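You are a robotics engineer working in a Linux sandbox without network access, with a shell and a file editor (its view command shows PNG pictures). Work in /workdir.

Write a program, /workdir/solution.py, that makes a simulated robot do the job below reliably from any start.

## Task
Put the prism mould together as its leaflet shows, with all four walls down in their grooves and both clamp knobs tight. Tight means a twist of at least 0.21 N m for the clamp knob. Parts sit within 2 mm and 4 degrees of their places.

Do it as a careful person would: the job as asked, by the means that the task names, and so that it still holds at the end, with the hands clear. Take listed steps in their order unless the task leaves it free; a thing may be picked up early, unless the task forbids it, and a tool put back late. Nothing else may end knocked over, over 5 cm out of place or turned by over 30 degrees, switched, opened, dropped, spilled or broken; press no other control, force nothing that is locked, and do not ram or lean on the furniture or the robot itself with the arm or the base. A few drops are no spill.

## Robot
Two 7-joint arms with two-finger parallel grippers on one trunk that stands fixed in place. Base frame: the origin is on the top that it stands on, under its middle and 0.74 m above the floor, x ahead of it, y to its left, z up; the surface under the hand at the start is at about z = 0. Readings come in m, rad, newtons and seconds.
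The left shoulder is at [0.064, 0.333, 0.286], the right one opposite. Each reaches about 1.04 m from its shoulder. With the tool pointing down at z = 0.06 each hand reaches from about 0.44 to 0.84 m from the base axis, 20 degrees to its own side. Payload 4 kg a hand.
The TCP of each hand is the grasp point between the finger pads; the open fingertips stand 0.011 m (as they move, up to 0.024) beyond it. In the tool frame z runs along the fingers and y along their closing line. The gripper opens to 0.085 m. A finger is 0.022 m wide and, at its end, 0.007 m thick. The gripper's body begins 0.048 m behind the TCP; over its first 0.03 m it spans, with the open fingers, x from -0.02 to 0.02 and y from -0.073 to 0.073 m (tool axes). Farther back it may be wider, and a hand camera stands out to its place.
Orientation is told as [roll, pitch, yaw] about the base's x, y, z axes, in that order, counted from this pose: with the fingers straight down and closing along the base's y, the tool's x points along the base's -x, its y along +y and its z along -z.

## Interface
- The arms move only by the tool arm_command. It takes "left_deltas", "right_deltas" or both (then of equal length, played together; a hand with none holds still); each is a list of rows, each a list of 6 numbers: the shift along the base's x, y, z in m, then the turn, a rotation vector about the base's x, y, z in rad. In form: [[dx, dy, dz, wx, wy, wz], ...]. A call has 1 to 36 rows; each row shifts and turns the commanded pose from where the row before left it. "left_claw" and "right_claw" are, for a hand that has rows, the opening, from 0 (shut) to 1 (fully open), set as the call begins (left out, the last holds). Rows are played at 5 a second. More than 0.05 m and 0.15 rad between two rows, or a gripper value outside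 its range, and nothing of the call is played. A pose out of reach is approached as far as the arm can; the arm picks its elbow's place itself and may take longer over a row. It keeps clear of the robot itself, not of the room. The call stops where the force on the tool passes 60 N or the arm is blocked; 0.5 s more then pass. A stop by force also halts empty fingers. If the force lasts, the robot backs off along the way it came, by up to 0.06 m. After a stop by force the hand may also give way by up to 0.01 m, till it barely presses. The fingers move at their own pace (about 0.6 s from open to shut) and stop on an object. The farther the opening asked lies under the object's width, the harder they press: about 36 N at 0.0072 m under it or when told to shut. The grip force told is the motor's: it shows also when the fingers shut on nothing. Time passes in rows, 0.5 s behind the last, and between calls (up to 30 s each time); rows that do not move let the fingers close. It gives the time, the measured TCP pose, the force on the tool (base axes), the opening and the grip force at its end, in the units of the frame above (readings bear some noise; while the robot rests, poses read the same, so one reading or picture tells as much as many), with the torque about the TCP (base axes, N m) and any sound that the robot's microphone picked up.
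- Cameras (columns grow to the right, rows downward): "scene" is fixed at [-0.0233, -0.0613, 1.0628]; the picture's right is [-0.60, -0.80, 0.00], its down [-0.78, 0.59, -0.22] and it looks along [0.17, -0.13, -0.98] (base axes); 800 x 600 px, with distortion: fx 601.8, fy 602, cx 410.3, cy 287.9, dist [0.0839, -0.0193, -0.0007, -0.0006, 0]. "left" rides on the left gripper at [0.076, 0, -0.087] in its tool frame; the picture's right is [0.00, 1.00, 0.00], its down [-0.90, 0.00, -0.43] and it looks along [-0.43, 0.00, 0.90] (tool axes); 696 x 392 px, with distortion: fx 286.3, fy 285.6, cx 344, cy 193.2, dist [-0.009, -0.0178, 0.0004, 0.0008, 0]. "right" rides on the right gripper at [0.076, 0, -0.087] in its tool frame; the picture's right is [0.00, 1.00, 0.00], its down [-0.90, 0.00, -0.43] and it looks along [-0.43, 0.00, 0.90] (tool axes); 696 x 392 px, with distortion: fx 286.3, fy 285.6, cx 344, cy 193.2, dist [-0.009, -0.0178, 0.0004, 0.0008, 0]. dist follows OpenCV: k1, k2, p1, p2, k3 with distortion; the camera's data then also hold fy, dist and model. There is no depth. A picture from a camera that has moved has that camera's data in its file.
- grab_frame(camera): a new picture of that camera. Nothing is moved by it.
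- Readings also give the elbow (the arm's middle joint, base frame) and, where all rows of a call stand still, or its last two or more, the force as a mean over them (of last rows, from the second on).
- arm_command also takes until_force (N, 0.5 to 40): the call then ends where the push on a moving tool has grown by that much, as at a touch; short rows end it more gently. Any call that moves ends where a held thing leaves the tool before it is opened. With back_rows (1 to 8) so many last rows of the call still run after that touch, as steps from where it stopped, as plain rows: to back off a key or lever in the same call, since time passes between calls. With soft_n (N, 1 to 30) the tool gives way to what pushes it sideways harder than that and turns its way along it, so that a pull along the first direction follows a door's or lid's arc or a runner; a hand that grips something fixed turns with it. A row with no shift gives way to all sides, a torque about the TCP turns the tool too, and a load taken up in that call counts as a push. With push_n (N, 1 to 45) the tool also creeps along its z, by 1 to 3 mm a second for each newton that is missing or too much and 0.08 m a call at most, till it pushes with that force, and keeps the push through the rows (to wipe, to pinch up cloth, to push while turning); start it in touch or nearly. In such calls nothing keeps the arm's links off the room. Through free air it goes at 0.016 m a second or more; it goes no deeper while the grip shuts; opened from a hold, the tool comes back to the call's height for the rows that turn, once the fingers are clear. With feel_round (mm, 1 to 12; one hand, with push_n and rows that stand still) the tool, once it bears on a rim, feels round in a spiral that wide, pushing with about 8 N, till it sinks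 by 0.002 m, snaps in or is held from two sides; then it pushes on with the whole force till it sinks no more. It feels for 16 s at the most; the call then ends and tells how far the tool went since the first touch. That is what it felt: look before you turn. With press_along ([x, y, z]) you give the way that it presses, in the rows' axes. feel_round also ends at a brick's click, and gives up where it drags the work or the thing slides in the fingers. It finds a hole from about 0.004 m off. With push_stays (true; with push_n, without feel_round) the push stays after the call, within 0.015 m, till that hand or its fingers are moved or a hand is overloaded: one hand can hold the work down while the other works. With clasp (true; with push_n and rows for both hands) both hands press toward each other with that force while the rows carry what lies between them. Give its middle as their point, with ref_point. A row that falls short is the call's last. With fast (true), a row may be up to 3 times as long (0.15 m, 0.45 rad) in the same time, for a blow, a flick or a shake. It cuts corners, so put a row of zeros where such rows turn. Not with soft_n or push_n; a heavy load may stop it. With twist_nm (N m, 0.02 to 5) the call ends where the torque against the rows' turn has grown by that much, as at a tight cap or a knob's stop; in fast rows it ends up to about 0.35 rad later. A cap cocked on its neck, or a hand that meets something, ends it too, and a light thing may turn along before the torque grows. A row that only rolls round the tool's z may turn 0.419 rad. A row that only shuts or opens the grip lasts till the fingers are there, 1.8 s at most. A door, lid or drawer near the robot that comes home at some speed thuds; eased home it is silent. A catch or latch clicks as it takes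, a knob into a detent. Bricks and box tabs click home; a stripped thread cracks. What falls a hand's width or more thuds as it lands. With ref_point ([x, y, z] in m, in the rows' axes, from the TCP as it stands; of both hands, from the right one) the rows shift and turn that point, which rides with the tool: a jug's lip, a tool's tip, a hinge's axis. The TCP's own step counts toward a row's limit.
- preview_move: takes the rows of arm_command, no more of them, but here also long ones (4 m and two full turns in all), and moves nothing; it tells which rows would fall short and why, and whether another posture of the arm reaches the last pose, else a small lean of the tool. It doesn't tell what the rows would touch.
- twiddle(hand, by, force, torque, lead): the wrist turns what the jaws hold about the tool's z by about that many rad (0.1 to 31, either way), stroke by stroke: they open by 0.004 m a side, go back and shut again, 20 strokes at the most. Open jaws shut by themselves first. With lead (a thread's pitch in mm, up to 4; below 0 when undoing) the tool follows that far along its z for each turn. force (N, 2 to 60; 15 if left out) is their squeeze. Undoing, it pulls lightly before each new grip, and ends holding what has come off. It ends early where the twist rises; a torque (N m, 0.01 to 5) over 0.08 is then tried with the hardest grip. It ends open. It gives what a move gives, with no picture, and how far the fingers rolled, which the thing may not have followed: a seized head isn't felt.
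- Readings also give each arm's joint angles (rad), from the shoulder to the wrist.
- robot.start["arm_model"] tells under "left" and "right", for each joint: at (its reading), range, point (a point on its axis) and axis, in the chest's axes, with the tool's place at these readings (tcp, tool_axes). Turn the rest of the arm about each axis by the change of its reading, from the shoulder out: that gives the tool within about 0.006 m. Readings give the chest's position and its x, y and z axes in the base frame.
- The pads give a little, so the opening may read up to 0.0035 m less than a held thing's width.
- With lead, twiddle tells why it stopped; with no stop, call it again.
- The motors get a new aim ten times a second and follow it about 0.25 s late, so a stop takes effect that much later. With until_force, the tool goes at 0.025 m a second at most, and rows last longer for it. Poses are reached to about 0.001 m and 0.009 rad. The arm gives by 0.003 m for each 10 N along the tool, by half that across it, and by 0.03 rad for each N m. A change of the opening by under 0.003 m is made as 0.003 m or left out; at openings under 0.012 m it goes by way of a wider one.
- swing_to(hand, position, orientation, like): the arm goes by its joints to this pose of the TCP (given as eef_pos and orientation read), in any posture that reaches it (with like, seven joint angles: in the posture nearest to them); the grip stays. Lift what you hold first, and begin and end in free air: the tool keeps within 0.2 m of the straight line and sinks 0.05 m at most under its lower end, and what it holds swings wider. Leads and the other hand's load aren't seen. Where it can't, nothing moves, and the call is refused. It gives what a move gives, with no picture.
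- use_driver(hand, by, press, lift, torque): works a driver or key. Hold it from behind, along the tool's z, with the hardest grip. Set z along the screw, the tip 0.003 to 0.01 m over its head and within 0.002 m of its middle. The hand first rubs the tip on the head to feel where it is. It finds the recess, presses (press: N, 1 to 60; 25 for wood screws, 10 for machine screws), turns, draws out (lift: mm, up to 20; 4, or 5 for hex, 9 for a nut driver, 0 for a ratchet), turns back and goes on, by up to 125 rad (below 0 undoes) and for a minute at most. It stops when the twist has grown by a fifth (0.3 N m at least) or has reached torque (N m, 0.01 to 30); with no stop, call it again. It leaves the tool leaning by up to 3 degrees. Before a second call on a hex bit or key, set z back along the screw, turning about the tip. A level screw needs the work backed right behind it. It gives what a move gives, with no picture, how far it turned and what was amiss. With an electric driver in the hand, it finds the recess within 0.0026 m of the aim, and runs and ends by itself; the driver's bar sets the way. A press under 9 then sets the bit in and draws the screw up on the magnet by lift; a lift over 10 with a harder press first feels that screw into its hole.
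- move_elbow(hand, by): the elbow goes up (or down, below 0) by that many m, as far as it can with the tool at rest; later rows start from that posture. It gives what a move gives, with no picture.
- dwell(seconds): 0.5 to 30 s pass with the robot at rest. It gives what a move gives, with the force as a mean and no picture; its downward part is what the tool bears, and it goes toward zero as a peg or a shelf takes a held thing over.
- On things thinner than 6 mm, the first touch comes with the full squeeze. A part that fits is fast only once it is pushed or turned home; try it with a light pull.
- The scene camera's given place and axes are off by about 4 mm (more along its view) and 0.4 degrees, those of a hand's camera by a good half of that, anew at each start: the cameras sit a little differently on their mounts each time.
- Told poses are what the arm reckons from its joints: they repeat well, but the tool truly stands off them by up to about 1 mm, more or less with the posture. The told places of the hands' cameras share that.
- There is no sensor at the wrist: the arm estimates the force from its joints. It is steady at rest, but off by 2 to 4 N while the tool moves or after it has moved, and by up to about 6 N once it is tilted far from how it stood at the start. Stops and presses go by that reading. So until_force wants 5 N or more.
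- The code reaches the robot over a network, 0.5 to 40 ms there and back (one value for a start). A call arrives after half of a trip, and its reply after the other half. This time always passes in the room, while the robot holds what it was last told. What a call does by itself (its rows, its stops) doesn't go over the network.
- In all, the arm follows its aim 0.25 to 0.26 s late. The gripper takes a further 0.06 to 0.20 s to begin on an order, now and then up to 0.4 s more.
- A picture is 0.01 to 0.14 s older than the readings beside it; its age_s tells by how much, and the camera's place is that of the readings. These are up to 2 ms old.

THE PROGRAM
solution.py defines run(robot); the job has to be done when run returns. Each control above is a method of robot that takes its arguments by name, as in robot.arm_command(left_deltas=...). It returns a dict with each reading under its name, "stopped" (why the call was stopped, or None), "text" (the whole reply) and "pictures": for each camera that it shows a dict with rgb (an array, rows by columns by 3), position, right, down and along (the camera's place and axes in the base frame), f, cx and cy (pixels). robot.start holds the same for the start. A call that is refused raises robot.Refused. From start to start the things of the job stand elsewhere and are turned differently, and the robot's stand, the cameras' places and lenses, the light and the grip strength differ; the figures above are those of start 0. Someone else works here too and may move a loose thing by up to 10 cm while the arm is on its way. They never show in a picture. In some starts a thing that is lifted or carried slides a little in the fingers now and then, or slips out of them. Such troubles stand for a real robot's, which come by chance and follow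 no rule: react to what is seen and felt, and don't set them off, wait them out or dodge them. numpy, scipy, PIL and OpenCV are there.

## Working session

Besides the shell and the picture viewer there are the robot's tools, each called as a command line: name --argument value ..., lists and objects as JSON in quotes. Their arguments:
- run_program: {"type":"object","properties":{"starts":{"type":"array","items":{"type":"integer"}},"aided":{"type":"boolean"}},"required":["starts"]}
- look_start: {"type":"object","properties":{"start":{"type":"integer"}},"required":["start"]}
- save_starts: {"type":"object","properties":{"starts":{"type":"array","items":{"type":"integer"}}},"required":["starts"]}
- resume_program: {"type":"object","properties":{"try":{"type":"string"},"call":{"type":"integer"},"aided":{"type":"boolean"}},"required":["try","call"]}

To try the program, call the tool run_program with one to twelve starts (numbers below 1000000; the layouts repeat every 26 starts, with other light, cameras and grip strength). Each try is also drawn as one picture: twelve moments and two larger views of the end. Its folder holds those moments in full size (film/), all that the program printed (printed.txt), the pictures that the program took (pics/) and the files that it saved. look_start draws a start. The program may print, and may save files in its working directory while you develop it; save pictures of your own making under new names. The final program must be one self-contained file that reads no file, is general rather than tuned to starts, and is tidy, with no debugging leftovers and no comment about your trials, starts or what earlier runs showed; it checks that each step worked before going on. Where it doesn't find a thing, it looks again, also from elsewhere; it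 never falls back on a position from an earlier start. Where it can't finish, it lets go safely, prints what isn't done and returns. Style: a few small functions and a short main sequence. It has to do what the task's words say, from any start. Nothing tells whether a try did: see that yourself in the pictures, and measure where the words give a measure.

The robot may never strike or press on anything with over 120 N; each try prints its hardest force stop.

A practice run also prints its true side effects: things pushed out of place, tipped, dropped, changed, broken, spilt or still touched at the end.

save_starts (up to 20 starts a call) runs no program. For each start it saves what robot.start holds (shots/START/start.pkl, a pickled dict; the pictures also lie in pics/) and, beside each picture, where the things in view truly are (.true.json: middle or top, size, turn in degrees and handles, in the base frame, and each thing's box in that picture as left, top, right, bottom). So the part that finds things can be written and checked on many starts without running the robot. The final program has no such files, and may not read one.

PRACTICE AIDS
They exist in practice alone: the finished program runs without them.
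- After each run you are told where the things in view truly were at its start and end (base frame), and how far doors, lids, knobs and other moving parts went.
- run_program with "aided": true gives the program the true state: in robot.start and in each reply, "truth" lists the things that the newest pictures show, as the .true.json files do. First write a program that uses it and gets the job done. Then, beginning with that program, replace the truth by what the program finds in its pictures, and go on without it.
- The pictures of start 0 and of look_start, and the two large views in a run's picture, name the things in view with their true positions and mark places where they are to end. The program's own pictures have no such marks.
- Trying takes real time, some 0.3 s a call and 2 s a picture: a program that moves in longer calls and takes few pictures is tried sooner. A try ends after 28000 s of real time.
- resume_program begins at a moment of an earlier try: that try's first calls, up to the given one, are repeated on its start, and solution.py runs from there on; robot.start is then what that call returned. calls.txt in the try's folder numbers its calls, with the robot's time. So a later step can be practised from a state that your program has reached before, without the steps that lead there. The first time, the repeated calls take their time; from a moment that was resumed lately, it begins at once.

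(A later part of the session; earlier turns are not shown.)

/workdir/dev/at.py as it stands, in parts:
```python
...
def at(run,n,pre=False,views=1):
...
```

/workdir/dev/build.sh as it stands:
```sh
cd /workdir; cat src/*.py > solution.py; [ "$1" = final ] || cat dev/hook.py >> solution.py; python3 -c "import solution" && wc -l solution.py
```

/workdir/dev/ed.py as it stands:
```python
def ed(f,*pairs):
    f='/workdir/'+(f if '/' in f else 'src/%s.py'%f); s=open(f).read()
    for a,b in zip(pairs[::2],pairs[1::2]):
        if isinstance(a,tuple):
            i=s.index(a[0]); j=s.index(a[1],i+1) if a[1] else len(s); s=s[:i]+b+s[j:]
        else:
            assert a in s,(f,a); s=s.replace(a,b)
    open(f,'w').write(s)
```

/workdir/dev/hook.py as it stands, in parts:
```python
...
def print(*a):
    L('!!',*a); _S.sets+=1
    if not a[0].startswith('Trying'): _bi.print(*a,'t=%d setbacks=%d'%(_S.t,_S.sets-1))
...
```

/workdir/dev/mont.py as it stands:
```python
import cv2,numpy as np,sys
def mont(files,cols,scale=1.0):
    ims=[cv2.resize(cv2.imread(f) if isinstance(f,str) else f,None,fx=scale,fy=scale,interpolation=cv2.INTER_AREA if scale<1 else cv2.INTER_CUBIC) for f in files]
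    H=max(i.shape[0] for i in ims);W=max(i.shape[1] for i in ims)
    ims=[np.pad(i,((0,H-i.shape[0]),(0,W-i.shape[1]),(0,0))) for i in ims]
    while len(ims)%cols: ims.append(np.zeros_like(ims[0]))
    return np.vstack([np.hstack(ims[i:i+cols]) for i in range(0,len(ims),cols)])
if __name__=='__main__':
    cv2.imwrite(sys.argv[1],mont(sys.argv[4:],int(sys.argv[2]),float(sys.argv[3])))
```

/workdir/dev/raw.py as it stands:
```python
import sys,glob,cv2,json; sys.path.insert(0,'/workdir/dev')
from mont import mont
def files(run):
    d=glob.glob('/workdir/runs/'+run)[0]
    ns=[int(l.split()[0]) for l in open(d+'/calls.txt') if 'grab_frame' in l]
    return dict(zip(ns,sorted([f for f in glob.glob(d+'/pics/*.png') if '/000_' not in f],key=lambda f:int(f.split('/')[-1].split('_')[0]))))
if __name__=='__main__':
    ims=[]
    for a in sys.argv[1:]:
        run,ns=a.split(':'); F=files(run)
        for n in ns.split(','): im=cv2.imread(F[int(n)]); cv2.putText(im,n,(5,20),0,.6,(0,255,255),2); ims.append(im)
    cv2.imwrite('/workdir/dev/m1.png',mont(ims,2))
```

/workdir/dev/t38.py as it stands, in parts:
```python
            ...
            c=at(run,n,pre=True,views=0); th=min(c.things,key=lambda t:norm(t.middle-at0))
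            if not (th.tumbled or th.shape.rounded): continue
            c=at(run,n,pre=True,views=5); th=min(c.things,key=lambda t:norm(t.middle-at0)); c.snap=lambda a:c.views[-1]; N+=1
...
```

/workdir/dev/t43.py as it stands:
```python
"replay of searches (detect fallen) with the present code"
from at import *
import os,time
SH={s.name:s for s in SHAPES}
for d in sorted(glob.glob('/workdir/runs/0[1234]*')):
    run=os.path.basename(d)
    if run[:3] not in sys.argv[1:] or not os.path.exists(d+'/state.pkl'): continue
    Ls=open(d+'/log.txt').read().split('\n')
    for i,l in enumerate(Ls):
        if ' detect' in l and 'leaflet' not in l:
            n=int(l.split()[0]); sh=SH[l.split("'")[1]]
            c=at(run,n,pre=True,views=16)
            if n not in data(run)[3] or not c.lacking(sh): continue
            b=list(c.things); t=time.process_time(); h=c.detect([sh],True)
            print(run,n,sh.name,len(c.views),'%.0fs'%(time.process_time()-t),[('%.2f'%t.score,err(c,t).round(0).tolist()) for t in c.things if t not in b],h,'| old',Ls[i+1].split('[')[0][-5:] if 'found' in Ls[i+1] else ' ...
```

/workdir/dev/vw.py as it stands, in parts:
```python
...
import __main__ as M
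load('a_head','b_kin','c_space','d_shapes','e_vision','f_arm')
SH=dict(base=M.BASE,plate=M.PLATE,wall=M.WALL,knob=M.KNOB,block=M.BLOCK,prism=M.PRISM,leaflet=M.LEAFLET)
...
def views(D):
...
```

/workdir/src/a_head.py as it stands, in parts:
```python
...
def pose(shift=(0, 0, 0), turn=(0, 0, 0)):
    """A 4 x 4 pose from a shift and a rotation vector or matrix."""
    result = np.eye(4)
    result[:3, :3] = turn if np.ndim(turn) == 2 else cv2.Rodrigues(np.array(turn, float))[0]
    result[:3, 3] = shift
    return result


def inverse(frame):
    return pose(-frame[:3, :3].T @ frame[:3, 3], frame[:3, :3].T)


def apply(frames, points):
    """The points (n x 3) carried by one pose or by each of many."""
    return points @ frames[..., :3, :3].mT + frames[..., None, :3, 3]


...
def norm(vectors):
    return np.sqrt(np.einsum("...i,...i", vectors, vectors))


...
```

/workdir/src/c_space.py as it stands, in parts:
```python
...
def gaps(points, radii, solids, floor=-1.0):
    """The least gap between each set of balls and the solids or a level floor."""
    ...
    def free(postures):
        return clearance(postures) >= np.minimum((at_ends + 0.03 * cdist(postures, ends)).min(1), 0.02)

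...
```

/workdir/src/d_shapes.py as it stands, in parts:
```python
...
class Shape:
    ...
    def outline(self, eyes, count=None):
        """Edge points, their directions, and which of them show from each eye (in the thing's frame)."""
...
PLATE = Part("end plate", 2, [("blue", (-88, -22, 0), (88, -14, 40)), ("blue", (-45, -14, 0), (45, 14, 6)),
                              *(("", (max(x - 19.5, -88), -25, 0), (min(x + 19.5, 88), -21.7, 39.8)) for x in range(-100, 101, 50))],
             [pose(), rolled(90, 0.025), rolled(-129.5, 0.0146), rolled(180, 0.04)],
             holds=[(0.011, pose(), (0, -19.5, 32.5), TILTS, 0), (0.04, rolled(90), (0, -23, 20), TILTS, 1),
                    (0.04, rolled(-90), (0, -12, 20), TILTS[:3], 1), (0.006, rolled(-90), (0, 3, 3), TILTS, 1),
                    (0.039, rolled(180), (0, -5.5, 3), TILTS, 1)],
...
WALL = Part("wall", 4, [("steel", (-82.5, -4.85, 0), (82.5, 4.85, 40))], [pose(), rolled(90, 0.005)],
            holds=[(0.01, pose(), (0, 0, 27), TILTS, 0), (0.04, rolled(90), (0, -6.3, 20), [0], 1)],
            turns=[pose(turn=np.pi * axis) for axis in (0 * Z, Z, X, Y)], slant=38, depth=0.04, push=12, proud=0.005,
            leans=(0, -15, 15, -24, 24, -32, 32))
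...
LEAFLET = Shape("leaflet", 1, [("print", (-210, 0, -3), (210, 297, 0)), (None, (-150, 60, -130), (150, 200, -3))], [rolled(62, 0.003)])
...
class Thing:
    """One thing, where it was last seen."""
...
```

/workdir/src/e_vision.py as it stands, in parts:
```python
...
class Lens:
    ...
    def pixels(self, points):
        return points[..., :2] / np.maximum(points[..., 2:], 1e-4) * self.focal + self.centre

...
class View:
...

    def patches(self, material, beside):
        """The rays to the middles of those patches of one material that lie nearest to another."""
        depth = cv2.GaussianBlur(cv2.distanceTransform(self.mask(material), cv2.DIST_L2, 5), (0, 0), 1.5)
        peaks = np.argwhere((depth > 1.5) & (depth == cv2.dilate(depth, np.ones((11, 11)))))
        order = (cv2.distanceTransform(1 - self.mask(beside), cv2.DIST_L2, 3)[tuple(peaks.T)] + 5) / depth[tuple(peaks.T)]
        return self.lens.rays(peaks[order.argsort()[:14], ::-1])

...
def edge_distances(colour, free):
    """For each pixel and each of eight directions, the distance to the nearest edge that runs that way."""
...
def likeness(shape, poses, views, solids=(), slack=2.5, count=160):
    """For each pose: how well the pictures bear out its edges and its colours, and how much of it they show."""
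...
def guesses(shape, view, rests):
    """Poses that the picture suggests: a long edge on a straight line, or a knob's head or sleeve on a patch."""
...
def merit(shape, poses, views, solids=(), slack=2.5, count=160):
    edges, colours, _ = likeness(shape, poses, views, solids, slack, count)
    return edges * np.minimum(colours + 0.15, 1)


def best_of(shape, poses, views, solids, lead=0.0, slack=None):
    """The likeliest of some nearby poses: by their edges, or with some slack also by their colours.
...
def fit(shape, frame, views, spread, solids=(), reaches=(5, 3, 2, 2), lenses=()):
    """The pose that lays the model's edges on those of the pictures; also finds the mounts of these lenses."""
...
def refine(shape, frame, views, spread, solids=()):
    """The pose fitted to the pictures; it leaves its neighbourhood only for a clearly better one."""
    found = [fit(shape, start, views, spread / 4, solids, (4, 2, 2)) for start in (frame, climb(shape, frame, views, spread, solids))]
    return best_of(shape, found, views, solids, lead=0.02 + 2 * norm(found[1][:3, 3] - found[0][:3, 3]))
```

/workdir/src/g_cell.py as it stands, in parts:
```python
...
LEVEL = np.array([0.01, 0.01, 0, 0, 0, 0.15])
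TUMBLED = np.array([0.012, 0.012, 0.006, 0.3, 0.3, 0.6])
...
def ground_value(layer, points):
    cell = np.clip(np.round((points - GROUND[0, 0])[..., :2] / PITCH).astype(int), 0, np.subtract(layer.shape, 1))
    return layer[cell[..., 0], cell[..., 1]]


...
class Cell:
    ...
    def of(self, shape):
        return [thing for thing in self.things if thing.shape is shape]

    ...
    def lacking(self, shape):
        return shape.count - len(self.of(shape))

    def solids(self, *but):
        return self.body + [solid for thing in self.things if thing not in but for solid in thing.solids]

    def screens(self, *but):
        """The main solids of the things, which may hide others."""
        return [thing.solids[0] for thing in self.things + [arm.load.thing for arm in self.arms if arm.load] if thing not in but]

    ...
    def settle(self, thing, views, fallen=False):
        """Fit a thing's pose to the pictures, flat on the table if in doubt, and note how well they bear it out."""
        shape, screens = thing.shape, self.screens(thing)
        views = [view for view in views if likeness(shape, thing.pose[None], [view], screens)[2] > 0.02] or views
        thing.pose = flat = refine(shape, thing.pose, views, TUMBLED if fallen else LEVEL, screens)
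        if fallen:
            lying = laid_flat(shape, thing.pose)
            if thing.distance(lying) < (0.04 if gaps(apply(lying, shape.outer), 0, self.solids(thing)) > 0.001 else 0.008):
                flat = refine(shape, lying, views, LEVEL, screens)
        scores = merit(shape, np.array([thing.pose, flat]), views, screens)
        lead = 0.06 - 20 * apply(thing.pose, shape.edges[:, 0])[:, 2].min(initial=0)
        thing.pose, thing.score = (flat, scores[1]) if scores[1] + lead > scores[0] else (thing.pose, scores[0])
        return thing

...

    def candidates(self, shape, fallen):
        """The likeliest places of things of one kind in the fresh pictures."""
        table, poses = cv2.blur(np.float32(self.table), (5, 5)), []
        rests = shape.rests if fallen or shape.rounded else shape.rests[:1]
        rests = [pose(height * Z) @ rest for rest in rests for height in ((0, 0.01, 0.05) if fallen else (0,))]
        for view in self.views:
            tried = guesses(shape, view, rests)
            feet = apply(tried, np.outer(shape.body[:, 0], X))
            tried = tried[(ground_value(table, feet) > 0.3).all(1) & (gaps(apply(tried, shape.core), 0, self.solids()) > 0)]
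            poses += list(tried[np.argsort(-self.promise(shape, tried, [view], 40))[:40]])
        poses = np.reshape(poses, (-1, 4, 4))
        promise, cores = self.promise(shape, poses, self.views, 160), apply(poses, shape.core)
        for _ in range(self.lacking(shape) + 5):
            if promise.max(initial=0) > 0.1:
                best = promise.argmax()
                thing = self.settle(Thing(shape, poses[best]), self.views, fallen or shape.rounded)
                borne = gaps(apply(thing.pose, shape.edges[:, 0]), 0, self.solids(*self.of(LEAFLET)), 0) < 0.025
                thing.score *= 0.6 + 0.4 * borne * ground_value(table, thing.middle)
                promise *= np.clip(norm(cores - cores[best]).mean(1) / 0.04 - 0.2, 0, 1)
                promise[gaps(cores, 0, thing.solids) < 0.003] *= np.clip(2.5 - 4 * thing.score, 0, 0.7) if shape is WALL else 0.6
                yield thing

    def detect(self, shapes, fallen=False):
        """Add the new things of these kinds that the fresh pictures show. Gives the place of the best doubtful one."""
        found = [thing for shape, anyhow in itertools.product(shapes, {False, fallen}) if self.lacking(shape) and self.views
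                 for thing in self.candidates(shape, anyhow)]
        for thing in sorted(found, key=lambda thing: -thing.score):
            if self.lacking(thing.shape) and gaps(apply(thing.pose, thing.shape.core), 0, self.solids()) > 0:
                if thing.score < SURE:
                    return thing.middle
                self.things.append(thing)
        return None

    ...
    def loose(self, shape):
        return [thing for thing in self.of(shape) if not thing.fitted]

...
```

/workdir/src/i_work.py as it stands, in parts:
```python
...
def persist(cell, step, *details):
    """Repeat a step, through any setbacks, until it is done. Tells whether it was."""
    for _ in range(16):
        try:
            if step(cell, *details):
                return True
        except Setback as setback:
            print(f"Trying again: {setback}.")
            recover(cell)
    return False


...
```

View /workdir/dev/m1.png

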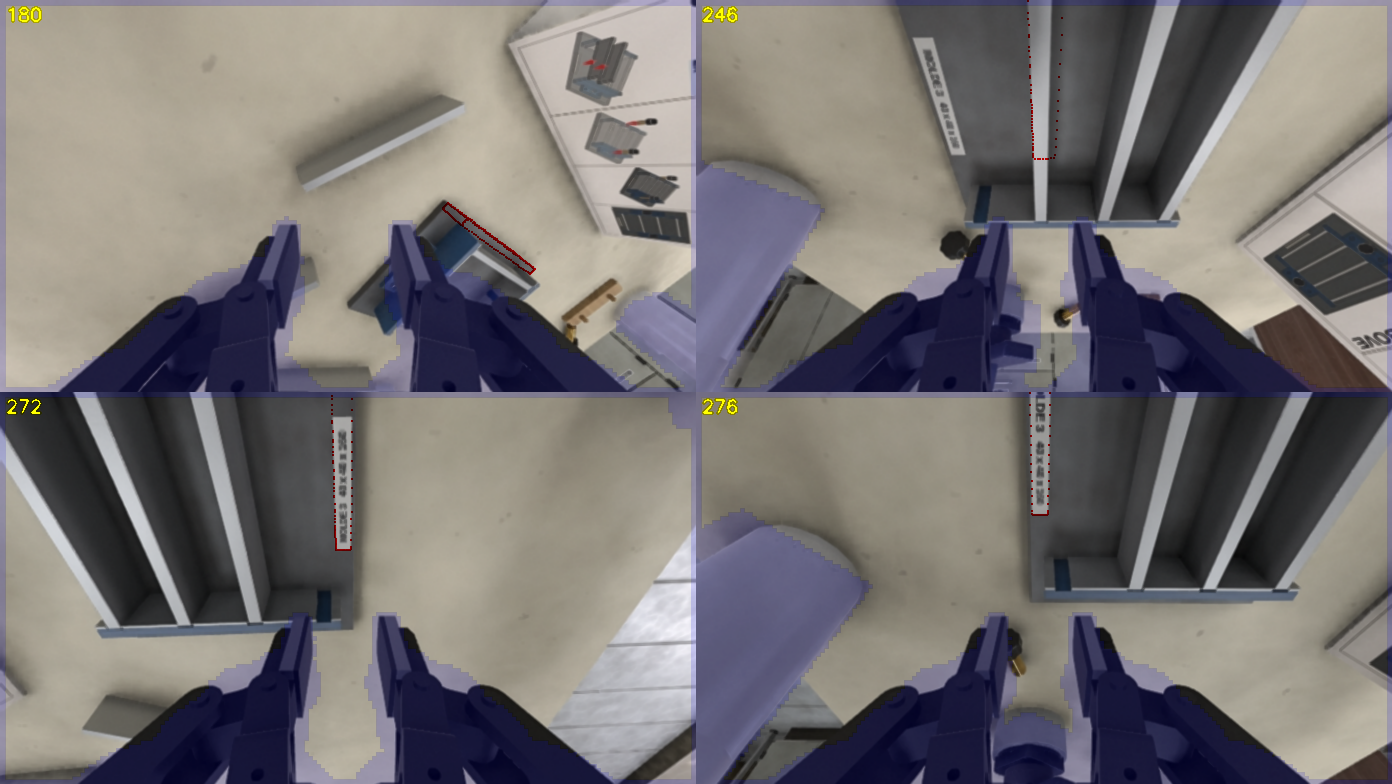

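```bash
cd /workdir/dev; export OMP_NUM_THREADS=1; ./lg 027_start206 100 275 xxx | grep -vE "inspect|base 0" | cut -c1-165; python3 at.py 027_start206:121,133,146,236
```

```text
100 209 take right end plate [352.28 -556.34 20. ] grasp 0 tilt 12 [-0.6 0.68 -0. 1.88 0.04 0.78 0.1 ]
105 216 confirm 0.62 end plate at [351.5 -555.1 20. ] yaw 153.5 tilt 0.0 | err [-0.5 -0.1 0. ] yaw -117.0 tilt 0
109 222 confirm 0.72 end plate at [351.4 -555.1 20. ] yaw 153.4 tilt 0.0 | err [-0.6 -0.1 0. ] yaw -117.0 tilt 0
112 228 width 0.0108 32.9
116 233 swing_to ['stopped (right hand): the held thing left the tool; the commanded pose is now the measured one']
116 233 !! Trying again: the right arm did not get there: stopped (right hand): the held thing left the tool; the commanded pose is now the measured one.
117 234 detect ['end plate'] 0 cpu 0.0
123 247 detect ['end plate'] 1 cpu 2.3
123 247 found end plate 0.70 [270.78 -329.6 31.45] [-0.09 0.99 0.1 ]
123 247 take left end plate [270.78 -329.6 31.45] grasp 191 tilt 8 [1.23 1.04 0. 0.98 -0.14 1.04 -1.23]
128 255 confirm 0.75 end plate at [269.3 -329.7 32.1] yaw 3.1 tilt 84.0 | err [21.3 2.3 2.1] yaw 117.0 tilt 90
133 262 confirm 0.75 end plate at [269.2 -329.9 32.9] yaw 3.4 tilt 86.5 | err [21.2 2.1 2.9] yaw 117.0 tilt 90
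136 266 !! Trying again: the fingers did not shut on the end plate.
137 270 take left end plate [269.18 -329.93 32.87] grasp 199 tilt 6 [1.31 1.04 0. 0.98 0.07 1.05 -1.42]
142 274 confirm 0.73 end plate at [268.6 -329.8 32.4] yaw 3.4 tilt 85.6 | err [20.6 2.2 2.4] yaw 117.0 tilt 90
147 280 confirm 0.74 end plate at [267.4 -330.3 31.9] yaw 3.6 tilt 87.2 | err [19.4 1.7 1.9] yaw 117.0 tilt 90
150 284 !! Trying again: the fingers did not shut on the end plate.
152 289 take right end plate [267.35 -330.26 31.89] grasp 185 tilt 17 [0.12 0.55 -0. 2.26 0.05 0.62 -0.11]
160 305 confirm 0.70 end plate at [268.5 -329.8 32.2] yaw 3.4 tilt 85.8 | err [20.5 2.2 2.2] yaw 117.0 tilt 90
165 312 confirm 0.70 end plate at [270.4 -330.2 31.8] yaw 4.0 tilt 87.8 | err [22.4 1.8 1.8] yaw 117.0 tilt 90
168 315 !! Trying again: the fingers did not shut on the end plate.
169 319 take right end plate [270.35 -330.15 31.82] grasp 185 tilt 17 [0.11 0.55 -0. 2.26 0.04 0.62 -0.08]
174 323 confirm 0.67 end plate at [268.5 -330.6 30. ] yaw 4.1 tilt 90.0 | err [20.5 1.4 -0. ] yaw 117.0 tilt 90
178 329 confirm 0.71 end plate at [269.3 -330.9 31.3] yaw 4.3 tilt 88.1 | err [21.3 1.1 1.3] yaw 117.0 tilt 90
181 333 !! Trying again: the fingers did not shut on the end plate.
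182 337 take left end plate [269.32 -330.87 31.28] grasp 184 tilt 8 [1.35 1.12 0. 0.79 0.15 1.24 1.67]
191 356 confirm 0.66 end plate at [269.8 -331.2 30.9] yaw 4.1 tilt 88.1 | err [21.8 0.8 0.9] yaw 117.0 tilt 90
196 363 confirm 0.58 end plate at [269.5 -331.3 31.6] yaw 4.1 tilt 87.8 | err [21.5 0.7 1.6] yaw 117.0 tilt 90
199 366 !! Trying again: the fingers did not shut on the end plate.
201 371 take left end plate [269.46 -331.26 31.64] grasp 201 tilt 8 [1.29 1.16 0. 0.73 0.15 1.27 -1.4 ]
206 383 confirm 0.71 end plate at [269.5 -331.6 32.2] yaw 4.3 tilt 86.8 | err [21.5 0.4 2.2] yaw 117.0 tilt 90
211 390 confirm 0.74 end plate at [269.5 -331.9 31.8] yaw 4.2 tilt 84.9 | err [21.5 0.1 1.8] yaw 117.0 tilt 90
214 394 !! Trying again: the fingers did not shut on the end plate.
215 398 take left end plate [269.46 -331.86 31.77] grasp 191 tilt 6 [1.27 1.24 0. 0.53 -0.03 1.47 -1.34]
220 402 confirm 0.74 end plate at [270.7 -332.6 33.3] yaw 4.5 tilt 82.1 | err [22.7 -0.6 3.3] yaw 117.0 tilt 90
221 403 arm_command ['left hand out of reach, approached as far as the arm can: row 1 (row 1: joint 4 at its end (1 is at the shoulder); short by 0.003 m and 0.035 r
221 403 !! Trying again: the left arm was stopped: it fell short.
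221 403 take right end plate [270.69 -332.63 33.27] grasp 215 tilt 30 [-0.05 0.64 -0. 2.19 -0.08 0.83 0.23]
230 420 confirm 0.72 end plate at [255.2 -333.7 29. ] yaw 4.4 tilt 75.6 | err [7.2 -1.7 -1. ] yaw 117.0 tilt 90
230 420 !! Trying again: the end plate lies otherwise than was thought.
230 420 take right end plate [255.18 -333.69 29.03] grasp 185 tilt 20 [-0.21 0.54 -0. 2.33 -0.31 0.59 0.59]
235 424 confirm 0.70 end plate at [247.8 -335.5 30. ] yaw 5.3 tilt 72.4 | err [-0.2 -3.5 -0. ] yaw 117.0 tilt 90
237 429 touch [-0.29 -2.98 8.69 -2.89 -0.35 1.92] [0.5 -1.4 -0.8]
237 429 !! Trying again: the right hand met something on its way.
238 433 take right end plate [247.79 -335.46 29.95] grasp 204 tilt 23 [-0.34 0.51 -0. 2.47 -0.31 0.55 -2.39]
243 445 confirm 0.66 end plate at [247.6 -337.1 27.9] yaw 3.2 tilt 63.6 | err [-0.4 -5.1 -2.1] yaw 116.0 tilt 90
245 451 touch [6.95 -13. 15.15 -3.27 -0.77 -0.54] [0.6 -2.8 1.9]
245 451 !! Trying again: the right hand met something on its way.
247 456 take right end plate [247.62 -337.14 27.88] grasp 208 tilt 34 [-0.39 0.66 -0. 2.28 -0.29 0.78 -2.32]
252 460 !! Trying again: the end plate is not where it was.
252 460 detect ['end plate'] 1 cpu 2.5
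252 460 found end plate 0.62 [248.21 -330.23 29.21] [-0. 1. 0.]
252 460 take left end plate [248.21 -330.23 29.21] grasp 190 tilt 0 [1.33 1.21 0. 0.59 0. 1.34 -1.39]
259 476 confirm 0.73 end plate at [248. -331. 29.8] yaw -176.3 tilt 89.8 | err [-0. 0. -0.2] yaw 116.0 tilt 90
263 482 confirm 0.74 end plate at [248.1 -331.2 29.8] yaw -176.3 tilt 89.9 | err [0.1 -0.2 -0.2] yaw 116.0 tilt 90
266 489 width 0.006 32.8
```

View /workdir/dev/m1.png

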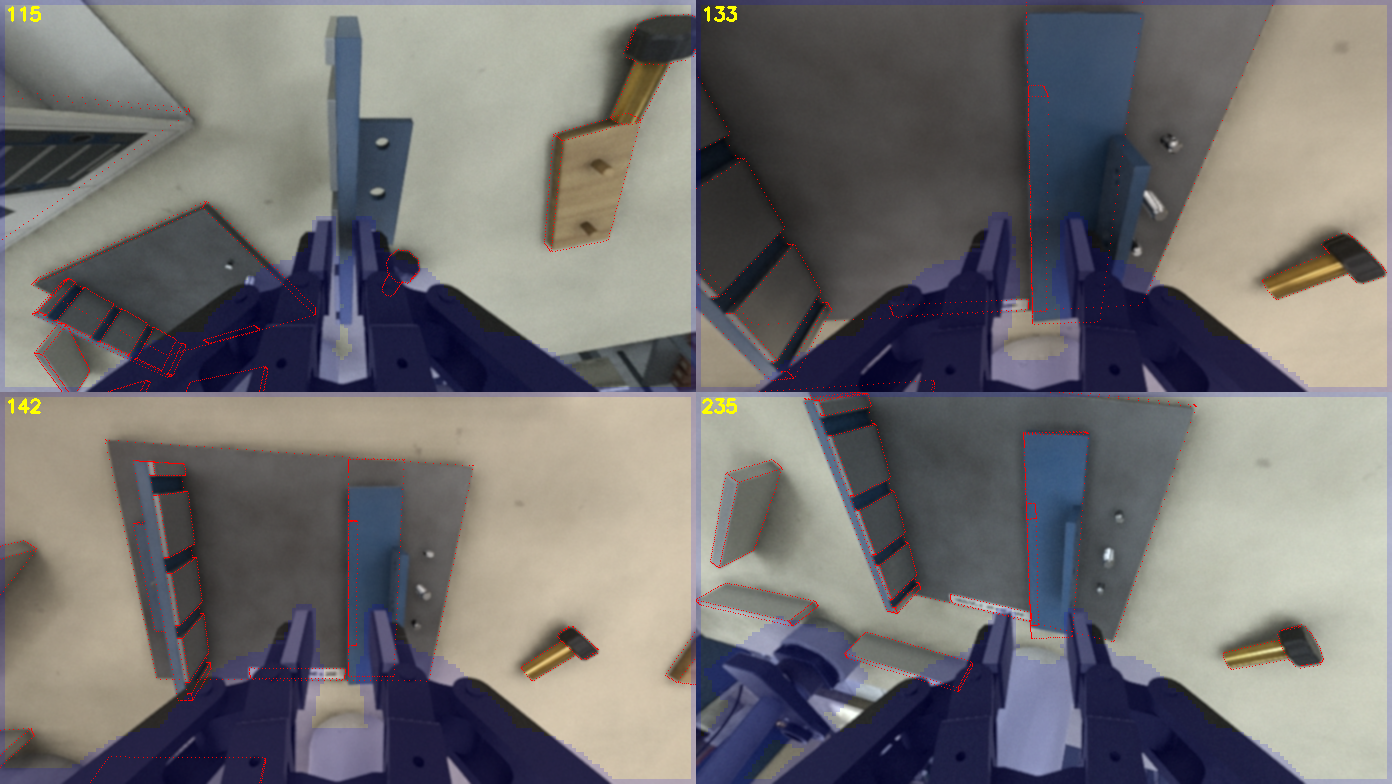

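```bash
cd /workdir/dev; export OMP_NUM_THREADS=1; cat > e.py <<'EOF'
from ed import ed
ed('e_vision',
'''    def patches(self''','''    def without(self, things):
        """This picture with the edges of these things rubbed out."""
        rest, rubbed = copy.copy(self), np.zeros(self.free.shape, np.uint8)
        for thing in things:
            local = inverse(self.pose) @ thing.pose
            points, ways, shown = thing.shape.outline(inverse(local)[:3, 3])
            ends = apply(local, points[shown, None] + [[-0.003], [0.003]] * ways[shown, None])
            cv2.polylines(rubbed, list(np.int32(self.lens.pixels(ends[ends[:, 0, 2] > 0.03]) + 0.5)), False, 1, 3)
        rest.edge_gaps = edge_distances(self.colour, self.free & (rubbed == 0))
        return rest

    def patches(self''')
EOF
python3 e.py; cat > t46.py <<'EOF'
from at import *
import time
run='027_start206'; Tt=at(run,263,views=0).loose(PLATE)[0].pose
for n in 123,128,133,142,147,160,165,191:
    c=at(run,n,views=1); th=c.loose(PLATE)[0]; v=c.views[-1]; t=time.time(); w=v.without([t for t in c.things if t is not th]); t=time.time()-t
    T=fit(PLATE,Tt,[v],TUMBLED/4,c.screens(th),(4,2,2))
    print(n,'%.2fs'%t,*[np.ravel(likeness(PLATE,P[None],[u],c.screens(th),s)) for P in (th.pose,T) for u,s in ((v,2.5),(v,1.5),(w,2.5))])
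for run,n in [('027_start198',n) for n in (180,246,251,268,272,276,301)]+[('025_start138',n) for n in (202,213,217,223,227)]:
    c=at(run,n,views=1); th=c.things[-1]; v=c.views[-1]; w=v.without(c.things[:-1])
    print(run,n,*[merit(WALL,th.pose[None],[u],c.screens(th)) for u in (v,w)])
EOF
python3 t46.py
```

```text
123 0.06s [0.7  0.9  0.89] [0.63 0.9  0.89] [0.53 0.9  0.89] [0.66 0.97 0.72] [0.6  0.97 0.72] [0.66 0.97 0.72]
128 0.05s [0.72 0.88 0.73] [0.65 0.88 0.73] [0.7  0.88 0.73] [0.64 0.96 0.63] [0.56 0.96 0.63] [0.63 0.96 0.63]
133 0.05s [0.72 0.95 0.8 ] [0.62 0.95 0.8 ] [0.72 0.95 0.8 ] [0.71 0.94 0.72] [0.64 0.94 0.72] [0.7  0.94 0.72]
142 0.05s [0.73 0.88 0.85] [0.62 0.88 0.85] [0.66 0.88 0.85] [0.65 0.85 0.67] [0.57 0.85 0.67] [0.62 0.85 0.67]
147 0.05s [0.71 0.88 0.79] [0.61 0.88 0.79] [0.71 0.88 0.79] [0.75 0.94 0.68] [0.68 0.94 0.68] [0.74 0.94 0.68]
160 0.05s [0.7  0.88 0.7 ] [0.62 0.88 0.7 ] [0.56 0.88 0.7 ] [0.71 0.95 0.67] [0.64 0.95 0.67] [0.68 0.95 0.67]
165 0.05s [0.64 0.77 0.91] [0.57 0.77 0.91] [0.62 0.77 0.91] [0.66 0.88 0.64] [0.58 0.88 0.64] [0.64 0.88 0.64]
191 0.05s [0.66 0.9  0.73] [0.61 0.9  0.73] [0.66 0.9  0.73] [0.58 0.96 0.75] [0.48 0.96 0.75] [0.58 0.96 0.75]
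027_start198 180 [0.7] [0.03]
027_start198 246 [0.59] [0.1]
027_start198 251 [0.46] [0.1]
027_start198 268 [0.57] [0.09]
027_start198 272 [0.67] [0.01]
027_start198 276 [0.66] [0.01]
027_start198 301 [0.57] [0.13]
025_start138 202 [0.66] [0.04]
025_start138 213 [0.66] [0.46]
025_start138 217 [0.71] [0.55]
025_start138 223 [0.72] [0.57]
025_start138 227 [0.56] [0.5]
```

```bash
cd /workdir/dev; export OMP_NUM_THREADS=1; cat > e.py <<'EOF'
from ed import ed
ed('e_vision',
('    def without','    def patches'),'''    def traced(self, things):
        """Which pixels lie on the edges of these things."""
        marks = np.zeros(self.free.shape, np.uint8)
        for thing in things:
            local = inverse(self.pose) @ thing.pose
            points, ways, shown = thing.shape.outline(inverse(local)[:3, 3])
            ends = apply(local, points[shown, None] + [[-0.003], [0.003]] * ways[shown, None])
            cv2.polylines(marks, list(np.int32(self.lens.pixels(ends[ends[:, 0, 2] > 0.03]) + 0.5)), False, 1, 3)
        return marks > 0

    def without(self, things):
        """This picture with the edges of these things rubbed out."""
        rest = copy.copy(self)
        rest.edge_gaps = edge_distances(self.colour, self.free & ~self.traced(things))
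        return rest

''',
'''    return best_of(shape, found, views, solids, lead=0.02 + 2 * norm(found[1][:3, 3] - found[0][:3, 3]))''',
'''    return best_of(shape, found, views, solids, lead=0.02 + 2 * norm(found[1][:3, 3] - found[0][:3, 3]))


def right_way_round(shape, frame, views, spread, solids):
    """This pose or the one turned end for end, whichever accounts for more of the pictures' edges."""
    pivot = pose(apply(frame, shape.body).mean(0))
    poses = np.array([frame, refine(shape, pivot @ pose(turn=np.pi * Z) @ inverse(pivot) @ frame, views, spread, solids)])
    counts = [sum((view.edge_gaps[view.traced([Thing(shape, one)])] == 0).sum() for view in views) for one in poses]
    return poses[np.argmax(np.sqrt(merit(shape, poses, views, solids)) * counts * [1.05, 1])]''')
ed('g_cell',
'''        thing.pose = flat = refine(shape, thing.pose, views, TUMBLED if fallen else LEVEL, screens)
''','''        for improve in (refine, right_way_round) if shape is PLATE else (refine,):
            thing.pose = flat = improve(shape, thing.pose, views, TUMBLED if fallen else LEVEL, screens)
''',
('    def candidates','    def detect'),'''    def candidates(self, shape, views, fallen):
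        """The likeliest places of things of one kind in these pictures."""
        table, poses = cv2.blur(np.float32(self.table), (5, 5)), []
        rests = shape.rests if fallen or shape.rounded else shape.rests[:1]
        rests = [pose(height * Z) @ rest for rest in rests for height in ((0, 0.01, 0.05) if fallen else (0,))]
        for view in views:
            tried = guesses(shape, view, rests)
            feet = apply(tried, np.outer(shape.body[:, 0], X))
            tried = tried[(ground_value(table, feet) > 0.3).all(1) & (gaps(apply(tried, shape.core), 0, self.solids()) > 0)]
            poses += list(tried[np.argsort(-self.promise(shape, tried, [view], 40))[:40]])
        poses = np.reshape(poses, (-1, 4, 4))
        promise, cores = self.promise(shape, poses, views, 160), apply(poses, shape.core)
        for _ in range(self.lacking(shape) + 5):
            if promise.max(initial=0) > 0.1:
                best = promise.argmax()
                thing = self.settle(Thing(shape, poses[best]), views, fallen or shape.rounded)
                borne = gaps(apply(thing.pose, shape.edges[:, 0]), 0, self.solids(*self.of(LEAFLET)), 0) < 0.025
                thing.score = min(1.3 * thing.score, *merit(shape, thing.pose[None], self.views, self.screens()))
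                thing.score *= 0.6 + 0.4 * borne * ground_value(table, thing.middle)
                promise *= np.clip(norm(cores - cores[best]).mean(1) / 0.04 - 0.2, 0, 1)
                promise[gaps(cores, 0, thing.solids) < 0.003] *= np.clip(2.5 - 4 * thing.score, 0, 0.7) if shape is WALL else 0.6
                yield thing

''',
'''        found = [thing for shape, anyhow in itertools.product(shapes, {False, fallen}) if self.lacking(shape) and self.views
                 for thing in self.candidates(shape, anyhow)]
''','''        views = [view.without(self.things) for view in self.views]
        found = [thing for shape, anyhow in itertools.product(shapes, {False, fallen}) if self.lacking(shape) and views
                 for thing in self.candidates(shape, views, anyhow)]
''')
ed('i_work','for _ in range(16):','for _ in range(24):')
EOF
python3 e.py; sh build.sh; sed -i 's/if not (th.tumbled or th.shape.rounded): continue/if not (th.tumbled or th.shape.rounded or th.shape is PLATE): continue/' t38.py; (python3 t43.py 025 026 027 022 > /tmp/a.txt 2>&1 &) ; python3 t38.py 027; sleep 5; cat /tmp/a.txt
```

```text
1676 solution.py
027_start185 104 end p 2 0.68 err [-0.3 -3.8 -0. ] tilt -0.0 of 0  old [-0.3 -3.8 -0. ]
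027_start185 287 clamp 3 0.83 err [ 0.6 -0.6 -3.4] tilt -3.5 of 66  old [ 0.6 -0.6 -3.6]
027_start195 120 end p 1 0.18 err [-2.4 33.5  0. ] tilt -0.0 of 0 LOST old [0. 0. 0.]
027_start198 251 wall 1 0.27 err [63.  60.5 42.6] tilt -5.3 of 0 LOST old [0. 0. 0.]
027_start198 268 wall 2 0.38 err [ 2.  98.8  1.5] tilt -3.6 of 0  old [0. 0. 0.]
027_start198 272 wall 1 0.32 err [-44.3  53.4  -1.3] tilt -5.4 of 0 LOST old [0. 0. 0.]
027_start198 276 wall 1 0.30 err [-87.    8.7  -0.3] tilt -2.7 of 0 LOST old [0. 0. 0.]
027_start206 128 end p 2 0.55 err [20.1  1.8  2.7] tilt 3.8 of 90  old [21.3  2.3  2.1]
027_start206 133 end p 3 0.64 err [5.8 0.2 0.2] tilt 0.5 of 90  old [21.2  2.1  2.9]
027_start206 142 end p 1 0.63 err [ 0.2  0.  -0.1] tilt 1.7 of 90  old [20.6  2.2  2.4]
027_start206 147 end p 2 0.74 err [ 0.6 -0.1 -0.5] tilt 0.6 of 90  old [19.4  1.7  1.9]
027_start206 160 end p 1 0.54 err [-0.   2.   0.6] tilt 8.2 of 90  old [20.5  2.2  2.2]
027_start206 165 end p 2 0.76 err [-0.5 -0.2 -0.6] tilt 0.4 of 90  old [22.4  1.8  1.8]
027_start206 174 end p 1 0.47 err [19.9  1.5 -0.9] tilt 0.4 of 90  old [20.5  1.4 -0. ]
027_start206 178 end p 2 0.75 err [-0.3 -0.   0.1] tilt 0.2 of 90  old [21.3  1.1  1.3]
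027_start206 191 end p 1 0.26 err [21.8  1.2  0.1] tilt 0.6 of 90 LOST old [21.8  0.8  0.9]
027_start206 196 end p 2 0.66 err [ 0.4 -0.2 -0.4] tilt 0.1 of 90  old [21.5  0.7  1.6]
027_start206 206 end p 1 0.71 err [21.5  0.4  2.2] tilt 3.2 of 90  old [21.5  0.4  2.2]
027_start206 211 end p 2 0.74 err [21.5  0.1  1.8] tilt 5.1 of 90  old [21.5  0.1  1.8]
027_start206 220 end p 1 0.66 err [ 5.2 -0.2  6.1] tilt 3.5 of 90  old [22.7 -0.6  3.3]
027_start206 230 end p 2 0.57 err [ 8.8  3.7 -1.2] tilt 9.0 of 90  old [ 7.2 -1.7 -1. ]
027_start206 235 end p 3 0.73 err [-0.9 -2.7 -2.8] tilt 17.7 of 90  old [-0.2 -3.5 -0. ]
027_start206 243 end p 4 0.50 err [1.8 3.5 0.5] tilt 16.7 of 90  old [-0.4 -5.1 -2.1]
027_start206 252 end p 5 0.45 err [ 0.7  5.  -2.9] tilt 32.0 of 90  old [0. 0. 0.]
171
022_start107 95 end plate 1 3s [('0.63', [-1.0, -0.0, -1.0])] None | old 0.63 
022_start107 118 end plate 1 3s [('0.69', [-0.0, -0.0, -0.0])] None | old 0.69 
022_start108 332 wall 1 1s [('0.82', [1.0, -0.0, -0.0])] None | old 0.82 
022_start110 286 clamp knob 1 3s [('0.70', [0.0, -0.0, 1.0])] None | old 0.60 
022_start111 174 wall 1 1s [('0.72', [-1.0, -0.0, -0.0])] None | old 0.85 
022_start111 335 clamp knob 1 4s [('0.52', [0.0, 0.0, -0.0])] None | old 0.52 
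022_start120 118 end plate 1 5s [('0.47', [-312.0, 14.0, 47.0])] None | old -
022_start120 122 end plate 2 8s [('0.65', [0.0, 0.0, 0.0])] None | old 0.65 
022_start120 139 end plate 1 3s [('0.67', [-0.0, 1.0, 0.0])] None | old 0.67 
022_start120 240 wall 1 1s [('0.60', [0.0, -1.0, -0.0])] None | old 0.60 
022_start122 216 wall 1 1s [('0.84', [0.0, 0.0, -0.0])] None | old 0.84 
022_start122 282 wall 1 1s [('0.82', [1.0, -1.0, -0.0])] None | old 0.82 
022_start122 443 clamp knob 1 3s [('0.54', [-0.0, -0.0, 0.0])] None | old 0.54 
025_start132 247 wall 1 0s [('0.82', [0.0, -0.0, -0.0])] None | old 0.82 
025_start132 324 clamp knob 1 2s [('0.82', [-0.0, -1.0, 1.0])] None | old 0.81 
025_start138 202 wall 1 1s [('0.56', [-17.0, 1.0, -18.0])] None | old 0.68 
025_start152 120 end plate 2 6s [('0.69', [0.0, -0.0, -0.0])] None | old 0.69 
025_start155 120 end plate 1 4s [('0.65', [-1.0, -0.0, -0.0])] None | old 0.65 
025_start155 269 wall 1 1s [('0.85', [-1.0, -0.0, -0.0])] None | old 0.84 
026_start156 67 end plate 15 30s [('0.60', [0.0, -1.0, -0.0]), ('0.46', [0.0, 2.0, -0.0])] None | old 0.52 
026_start157 211 wall 1 1s [('0.71', [-1.0, -1.0, -0.0])] None | old 0.71 
026_start159 113 end plate 1 4s [('0.79', [-1.0, 1.0, -2.0])] None | old 0.80 
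026_start163 178 wall 1 2s [('0.72', [1.0, -0.0, -0.0])] None | old 0.72 
026_start166 240 clamp knob 1 3s [] [0.51 0.29 0.02] | old -
026_start166 271 clamp knob 9 16s [('0.63', [1.0, -1.0, 2.0])] None | old 0.69 
026_start167 148 wall 1 1s [('0.65', [-0.0, 0.0, -1.0])] None | old 0.63 
026_start169 154 wall 1 1s [('0.68', [-0.0, 0.0, -0.0])] None | old 0.68 
026_start172 209 wall 1 1s [('0.83', [-1.0, -0.0, -0.0])] None | old 0.83 
027_start185 146 wall 1 1s [('0.73', [-1.0, 0.0, -0.0])] None | old 0.73 
027_start189 122 end plate 1 4s [('0.66', [-1.0, 1.0, -0.0])] None | old 0.66 
027_start190 115 end plate 1 4s [('0.67', [-0.0, -0.0, -1.0])] None | old 0.67 
027_start190 142 end plate 1 3s [('0.79', [0.0, -0.0, -0.0])] None | old 0.79 
027_start195 293 wall 1 1s [('0.80', [1.0, -1.0, -0.0])] None | old 0.80 
027_start195 329 wall 1 2s [('0.66', [0.0, 0.0, -0.0])] None | old 0.66 
027_start198 180 wall 1 1s [('0.69', [0.0, -0.0, -0.0])] None | old 0.70 
027_start201 111 end plate 1 3s [('0.69', [-1.0, -1.0, 0.0])] None | old 0.69 
027_start206 123 end plate 1 4s [('0.70', [-1.0, -1.0, -2.0])] None | old 0.70 
027_start206 360 wall 1 1s [('0.77', [0.0, -0.0, 0.0])] None | old 0.77 
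027_start206 420 wall 1 1s [('0.76', [-1.0, 0.0, -0.0])] None | old 0.76 
027_start206 480 wall 1 1s [('0.82', [-1.0, -0.0, -0.0])] None | old 0.82 
```

```bash
cd /workdir/dev; export OMP_NUM_THREADS=1; cat > e.py <<'EOF'
from ed import ed
ed('g_cell','0, self.solids(*self.of(LEAFLET)), 0) < 0.025','0, self.screens(*self.of(LEAFLET)), 0) < 0.025')
EOF
python3 e.py; sh build.sh; ./lg 027_start195 66 125 xxx | grep -E "take|confirm|!!|touch" | cut -c1-150; ./lg 027_start206 335 500 xxx | grep -E "take|width|!!|found" | cut -c1-130; grep -h -A0 "inserted" ../runs/027_start18[23]/log.txt | cut -c1-100; grep -c touch ../runs/027_*/log.txt | tr '\n' ' '
```

```text
1676 solution.py
 70 133 take right end plate [457. -211.98 20. ] grasp 1 tilt 12 [0.25 0.57 -0. 2.19 -0.39 0.2 -2.39]
 76 162 confirm 0.71 end plate at [456.7 -212. 20. ] yaw -143.9 tilt 0.0 | err [0.7 -0. 0. ] yaw -54.0 tilt 0
 78 167 touch [-0.74 -0.35 19.58 -2.43 0.02 -3.69] [-3.6 -0.7 2.3]
 78 167 !! Trying again: the right hand met something on its way.
 79 171 take left end plate [261.68 -378.32 20. ] grasp 1 tilt 12 [1.07 1.2 -0.65 0.85 0.73 1.06 2.72]
 88 189 confirm 0.69 end plate at [261.3 -378.1 20. ] yaw 112.2 tilt 0.0 | err [0.3 -0.1 0. ] yaw -158.0 tilt 0
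 92 196 confirm 0.79 end plate at [261.7 -377.9 20. ] yaw 111.9 tilt 0.0 | err [0.7 0.1 0. ] yaw -158.0 tilt 0
109 230 touch [-0.43 -0.13 12.41 -0.52 0.96 2.3 ] [-1.1 -0.4 -5.5]
114 238 take left end plate [456.69 -212.02 20. ] grasp 0 tilt 12 [0.83 1.1 0. 0.89 -0.23 1.18 -1.37]
120 246 !! Trying again: the end plate is not where it was.
120 246 take left end plate [425.95 -253.76 20. ] grasp 0 tilt 12 [0.91 1.13 0. 0.82 -0.23 1.2 -1.47]
125 253 confirm 0.73 end plate at [426. -254. 20.] yaw -142.6 tilt 0.0 | err [-0. 0. -0.] yaw -53.0 tilt 0
336 618 take left wall [216.57 -2.95 20. ] grasp 0 tilt 12 [1.07 0.69 0. 1.89 -0.09 0.76 -0.22]
351 647 width 0.01 32.8
355 651 !! Trying again: the left arm did not get there: stopped (left hand): the held thing left the tool; the commanded pose is 
360 656 found wall 0.77 [225.42 -28.48 20. ] [-0. -0. 1.]
360 656 take left wall [225.42 -28.48 20. ] grasp 1 tilt 12 [1.05 0.72 0. 1.83 -0.15 0.78 -0.41]
372 674 width 0.01 33.0
394 724 take left wall [34.65 -150.94 20. ] grasp 40 tilt 0 [1.16 0.92 -0.79 1.69 0.81 0.89 -0.69]
409 750 width 0.01 33.1
415 760 !! Trying again: the left arm did not get there: stopped (left hand): the held thing left the tool; the commanded pose is 
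420 766 found wall 0.76 [137.4 -57.96 5. ] [0. 1. -0.]
420 766 take left wall [72.26 79.31 20. ] grasp 56 tilt 0 [0.68 1.15 -1.48 2.51 1.39 1.18 1.5 ]
435 792 width 0.01 32.9
458 841 take left wall [137.4 -57.96 5. ] grasp 317 tilt 0 [1.36 0.69 0. 1.96 -0. 0.49 -0.13]
471 861 width 0.04 32.8
475 870 !! Trying again: the left arm did not get there: stopped (left hand): the held thing left the tool; the commanded pose is 
480 875 found wall 0.82 [209.45 15.92 5. ] [0. 1. -0.]
480 875 take left wall [209.45 15.92 5. ] grasp 316 tilt 0 [1.08 0.62 0. 2.15 -0. 0.37 -0.99]
492 894 width 0.04 32.6
 93   201   inserted [ 0.17  1.13  0.6  -6.34  0.41 -0.75] [-0.1 -6.9 -7.5]
--
128   269   inserted [ 0.07 -1.13  0.15  6.02  1.92 -2.03] [-0.4  6.6 -1.4]
--
158   331   inserted [ 0.21 -0.4  -1.15 -1.11 -0.67 -1.59] [0.2 0.6 0.4]
--
191   397   inserted [-0.21  0.2   0.41 -1.67  2.03  0.54] [ 0.4  2.6 -1.8]
--
224   463   inserted [-0.04  0.3   0.3   1.34 -1.29 -0.2 ] [ 0.2  1.1 -3.5]
--
255   524   inserted [-0.02  0.05  0.13  3.06  1.27  0.18] [ 0.5  1.9 -1.1]
--
308   622   inserted [-0.34 -0.28  0.    2.51 -0.36 -2.2 ] [ 1.3 -0.5  0.7]
--
372   910   inserted [ 0.39 -0.31  0.    1.    0.9   2.59] [1.2 1.2 2.3]
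--
 97   207   inserted [ 0.38  0.59  0.35 -4.63  9.1  -1.36] [-4.5 -3.3 -8.6]
--
126   251   inserted [-0.86 -0.86  0.34  7.41 -6.91  0.96] [ 2.4  6.6 -7. ]
--
156   311   inserted [-0.7  -1.11 -0.13  2.43 -3.04 -2.22] [-0.7  1.1 -1.9]
--
189   375   inserted [-0.14 -0.18 -0.07 -1.54 -4.15 -1.2 ] [ 0.7  0.7 -4. ]
--
224   445   inserted [-0.3   0.32 -0.14 -0.49  1.32 -2.16] [ 1.9  2.1 -2.1]
--
260   523   inserted [-0.83 -0.2  -0.17 -4.14  3.08 -0.7 ] [ 1.4  0.5 -1.3]
--
317   635   inserted [ 0.07 -0.4  -0.    2.19  1.36 -2.22] [1.1 0.1 0.5]
--
413   996   inserted [-0.03 -0.15  0.    0.46 -1.95  0.15] [0.3 0.2 0.5]
../runs/027_start182/log.txt:10 ../runs/027_start183/log.txt:11 ../runs/027_start185/log.txt:10 ../runs/027_start187/log.txt:10 ../runs/027_start189/log.txt:10 ../runs/027_start190/log.txt:10 ../runs/027_start191/log.txt:10 ../runs/027_start195/log.txt:11 ../runs/027_start198/log.txt:5 ../runs/027_start201/log.txt:10 ../runs/027_start202/log.txt:10 ../runs/027_start206/log.txt:15 
```

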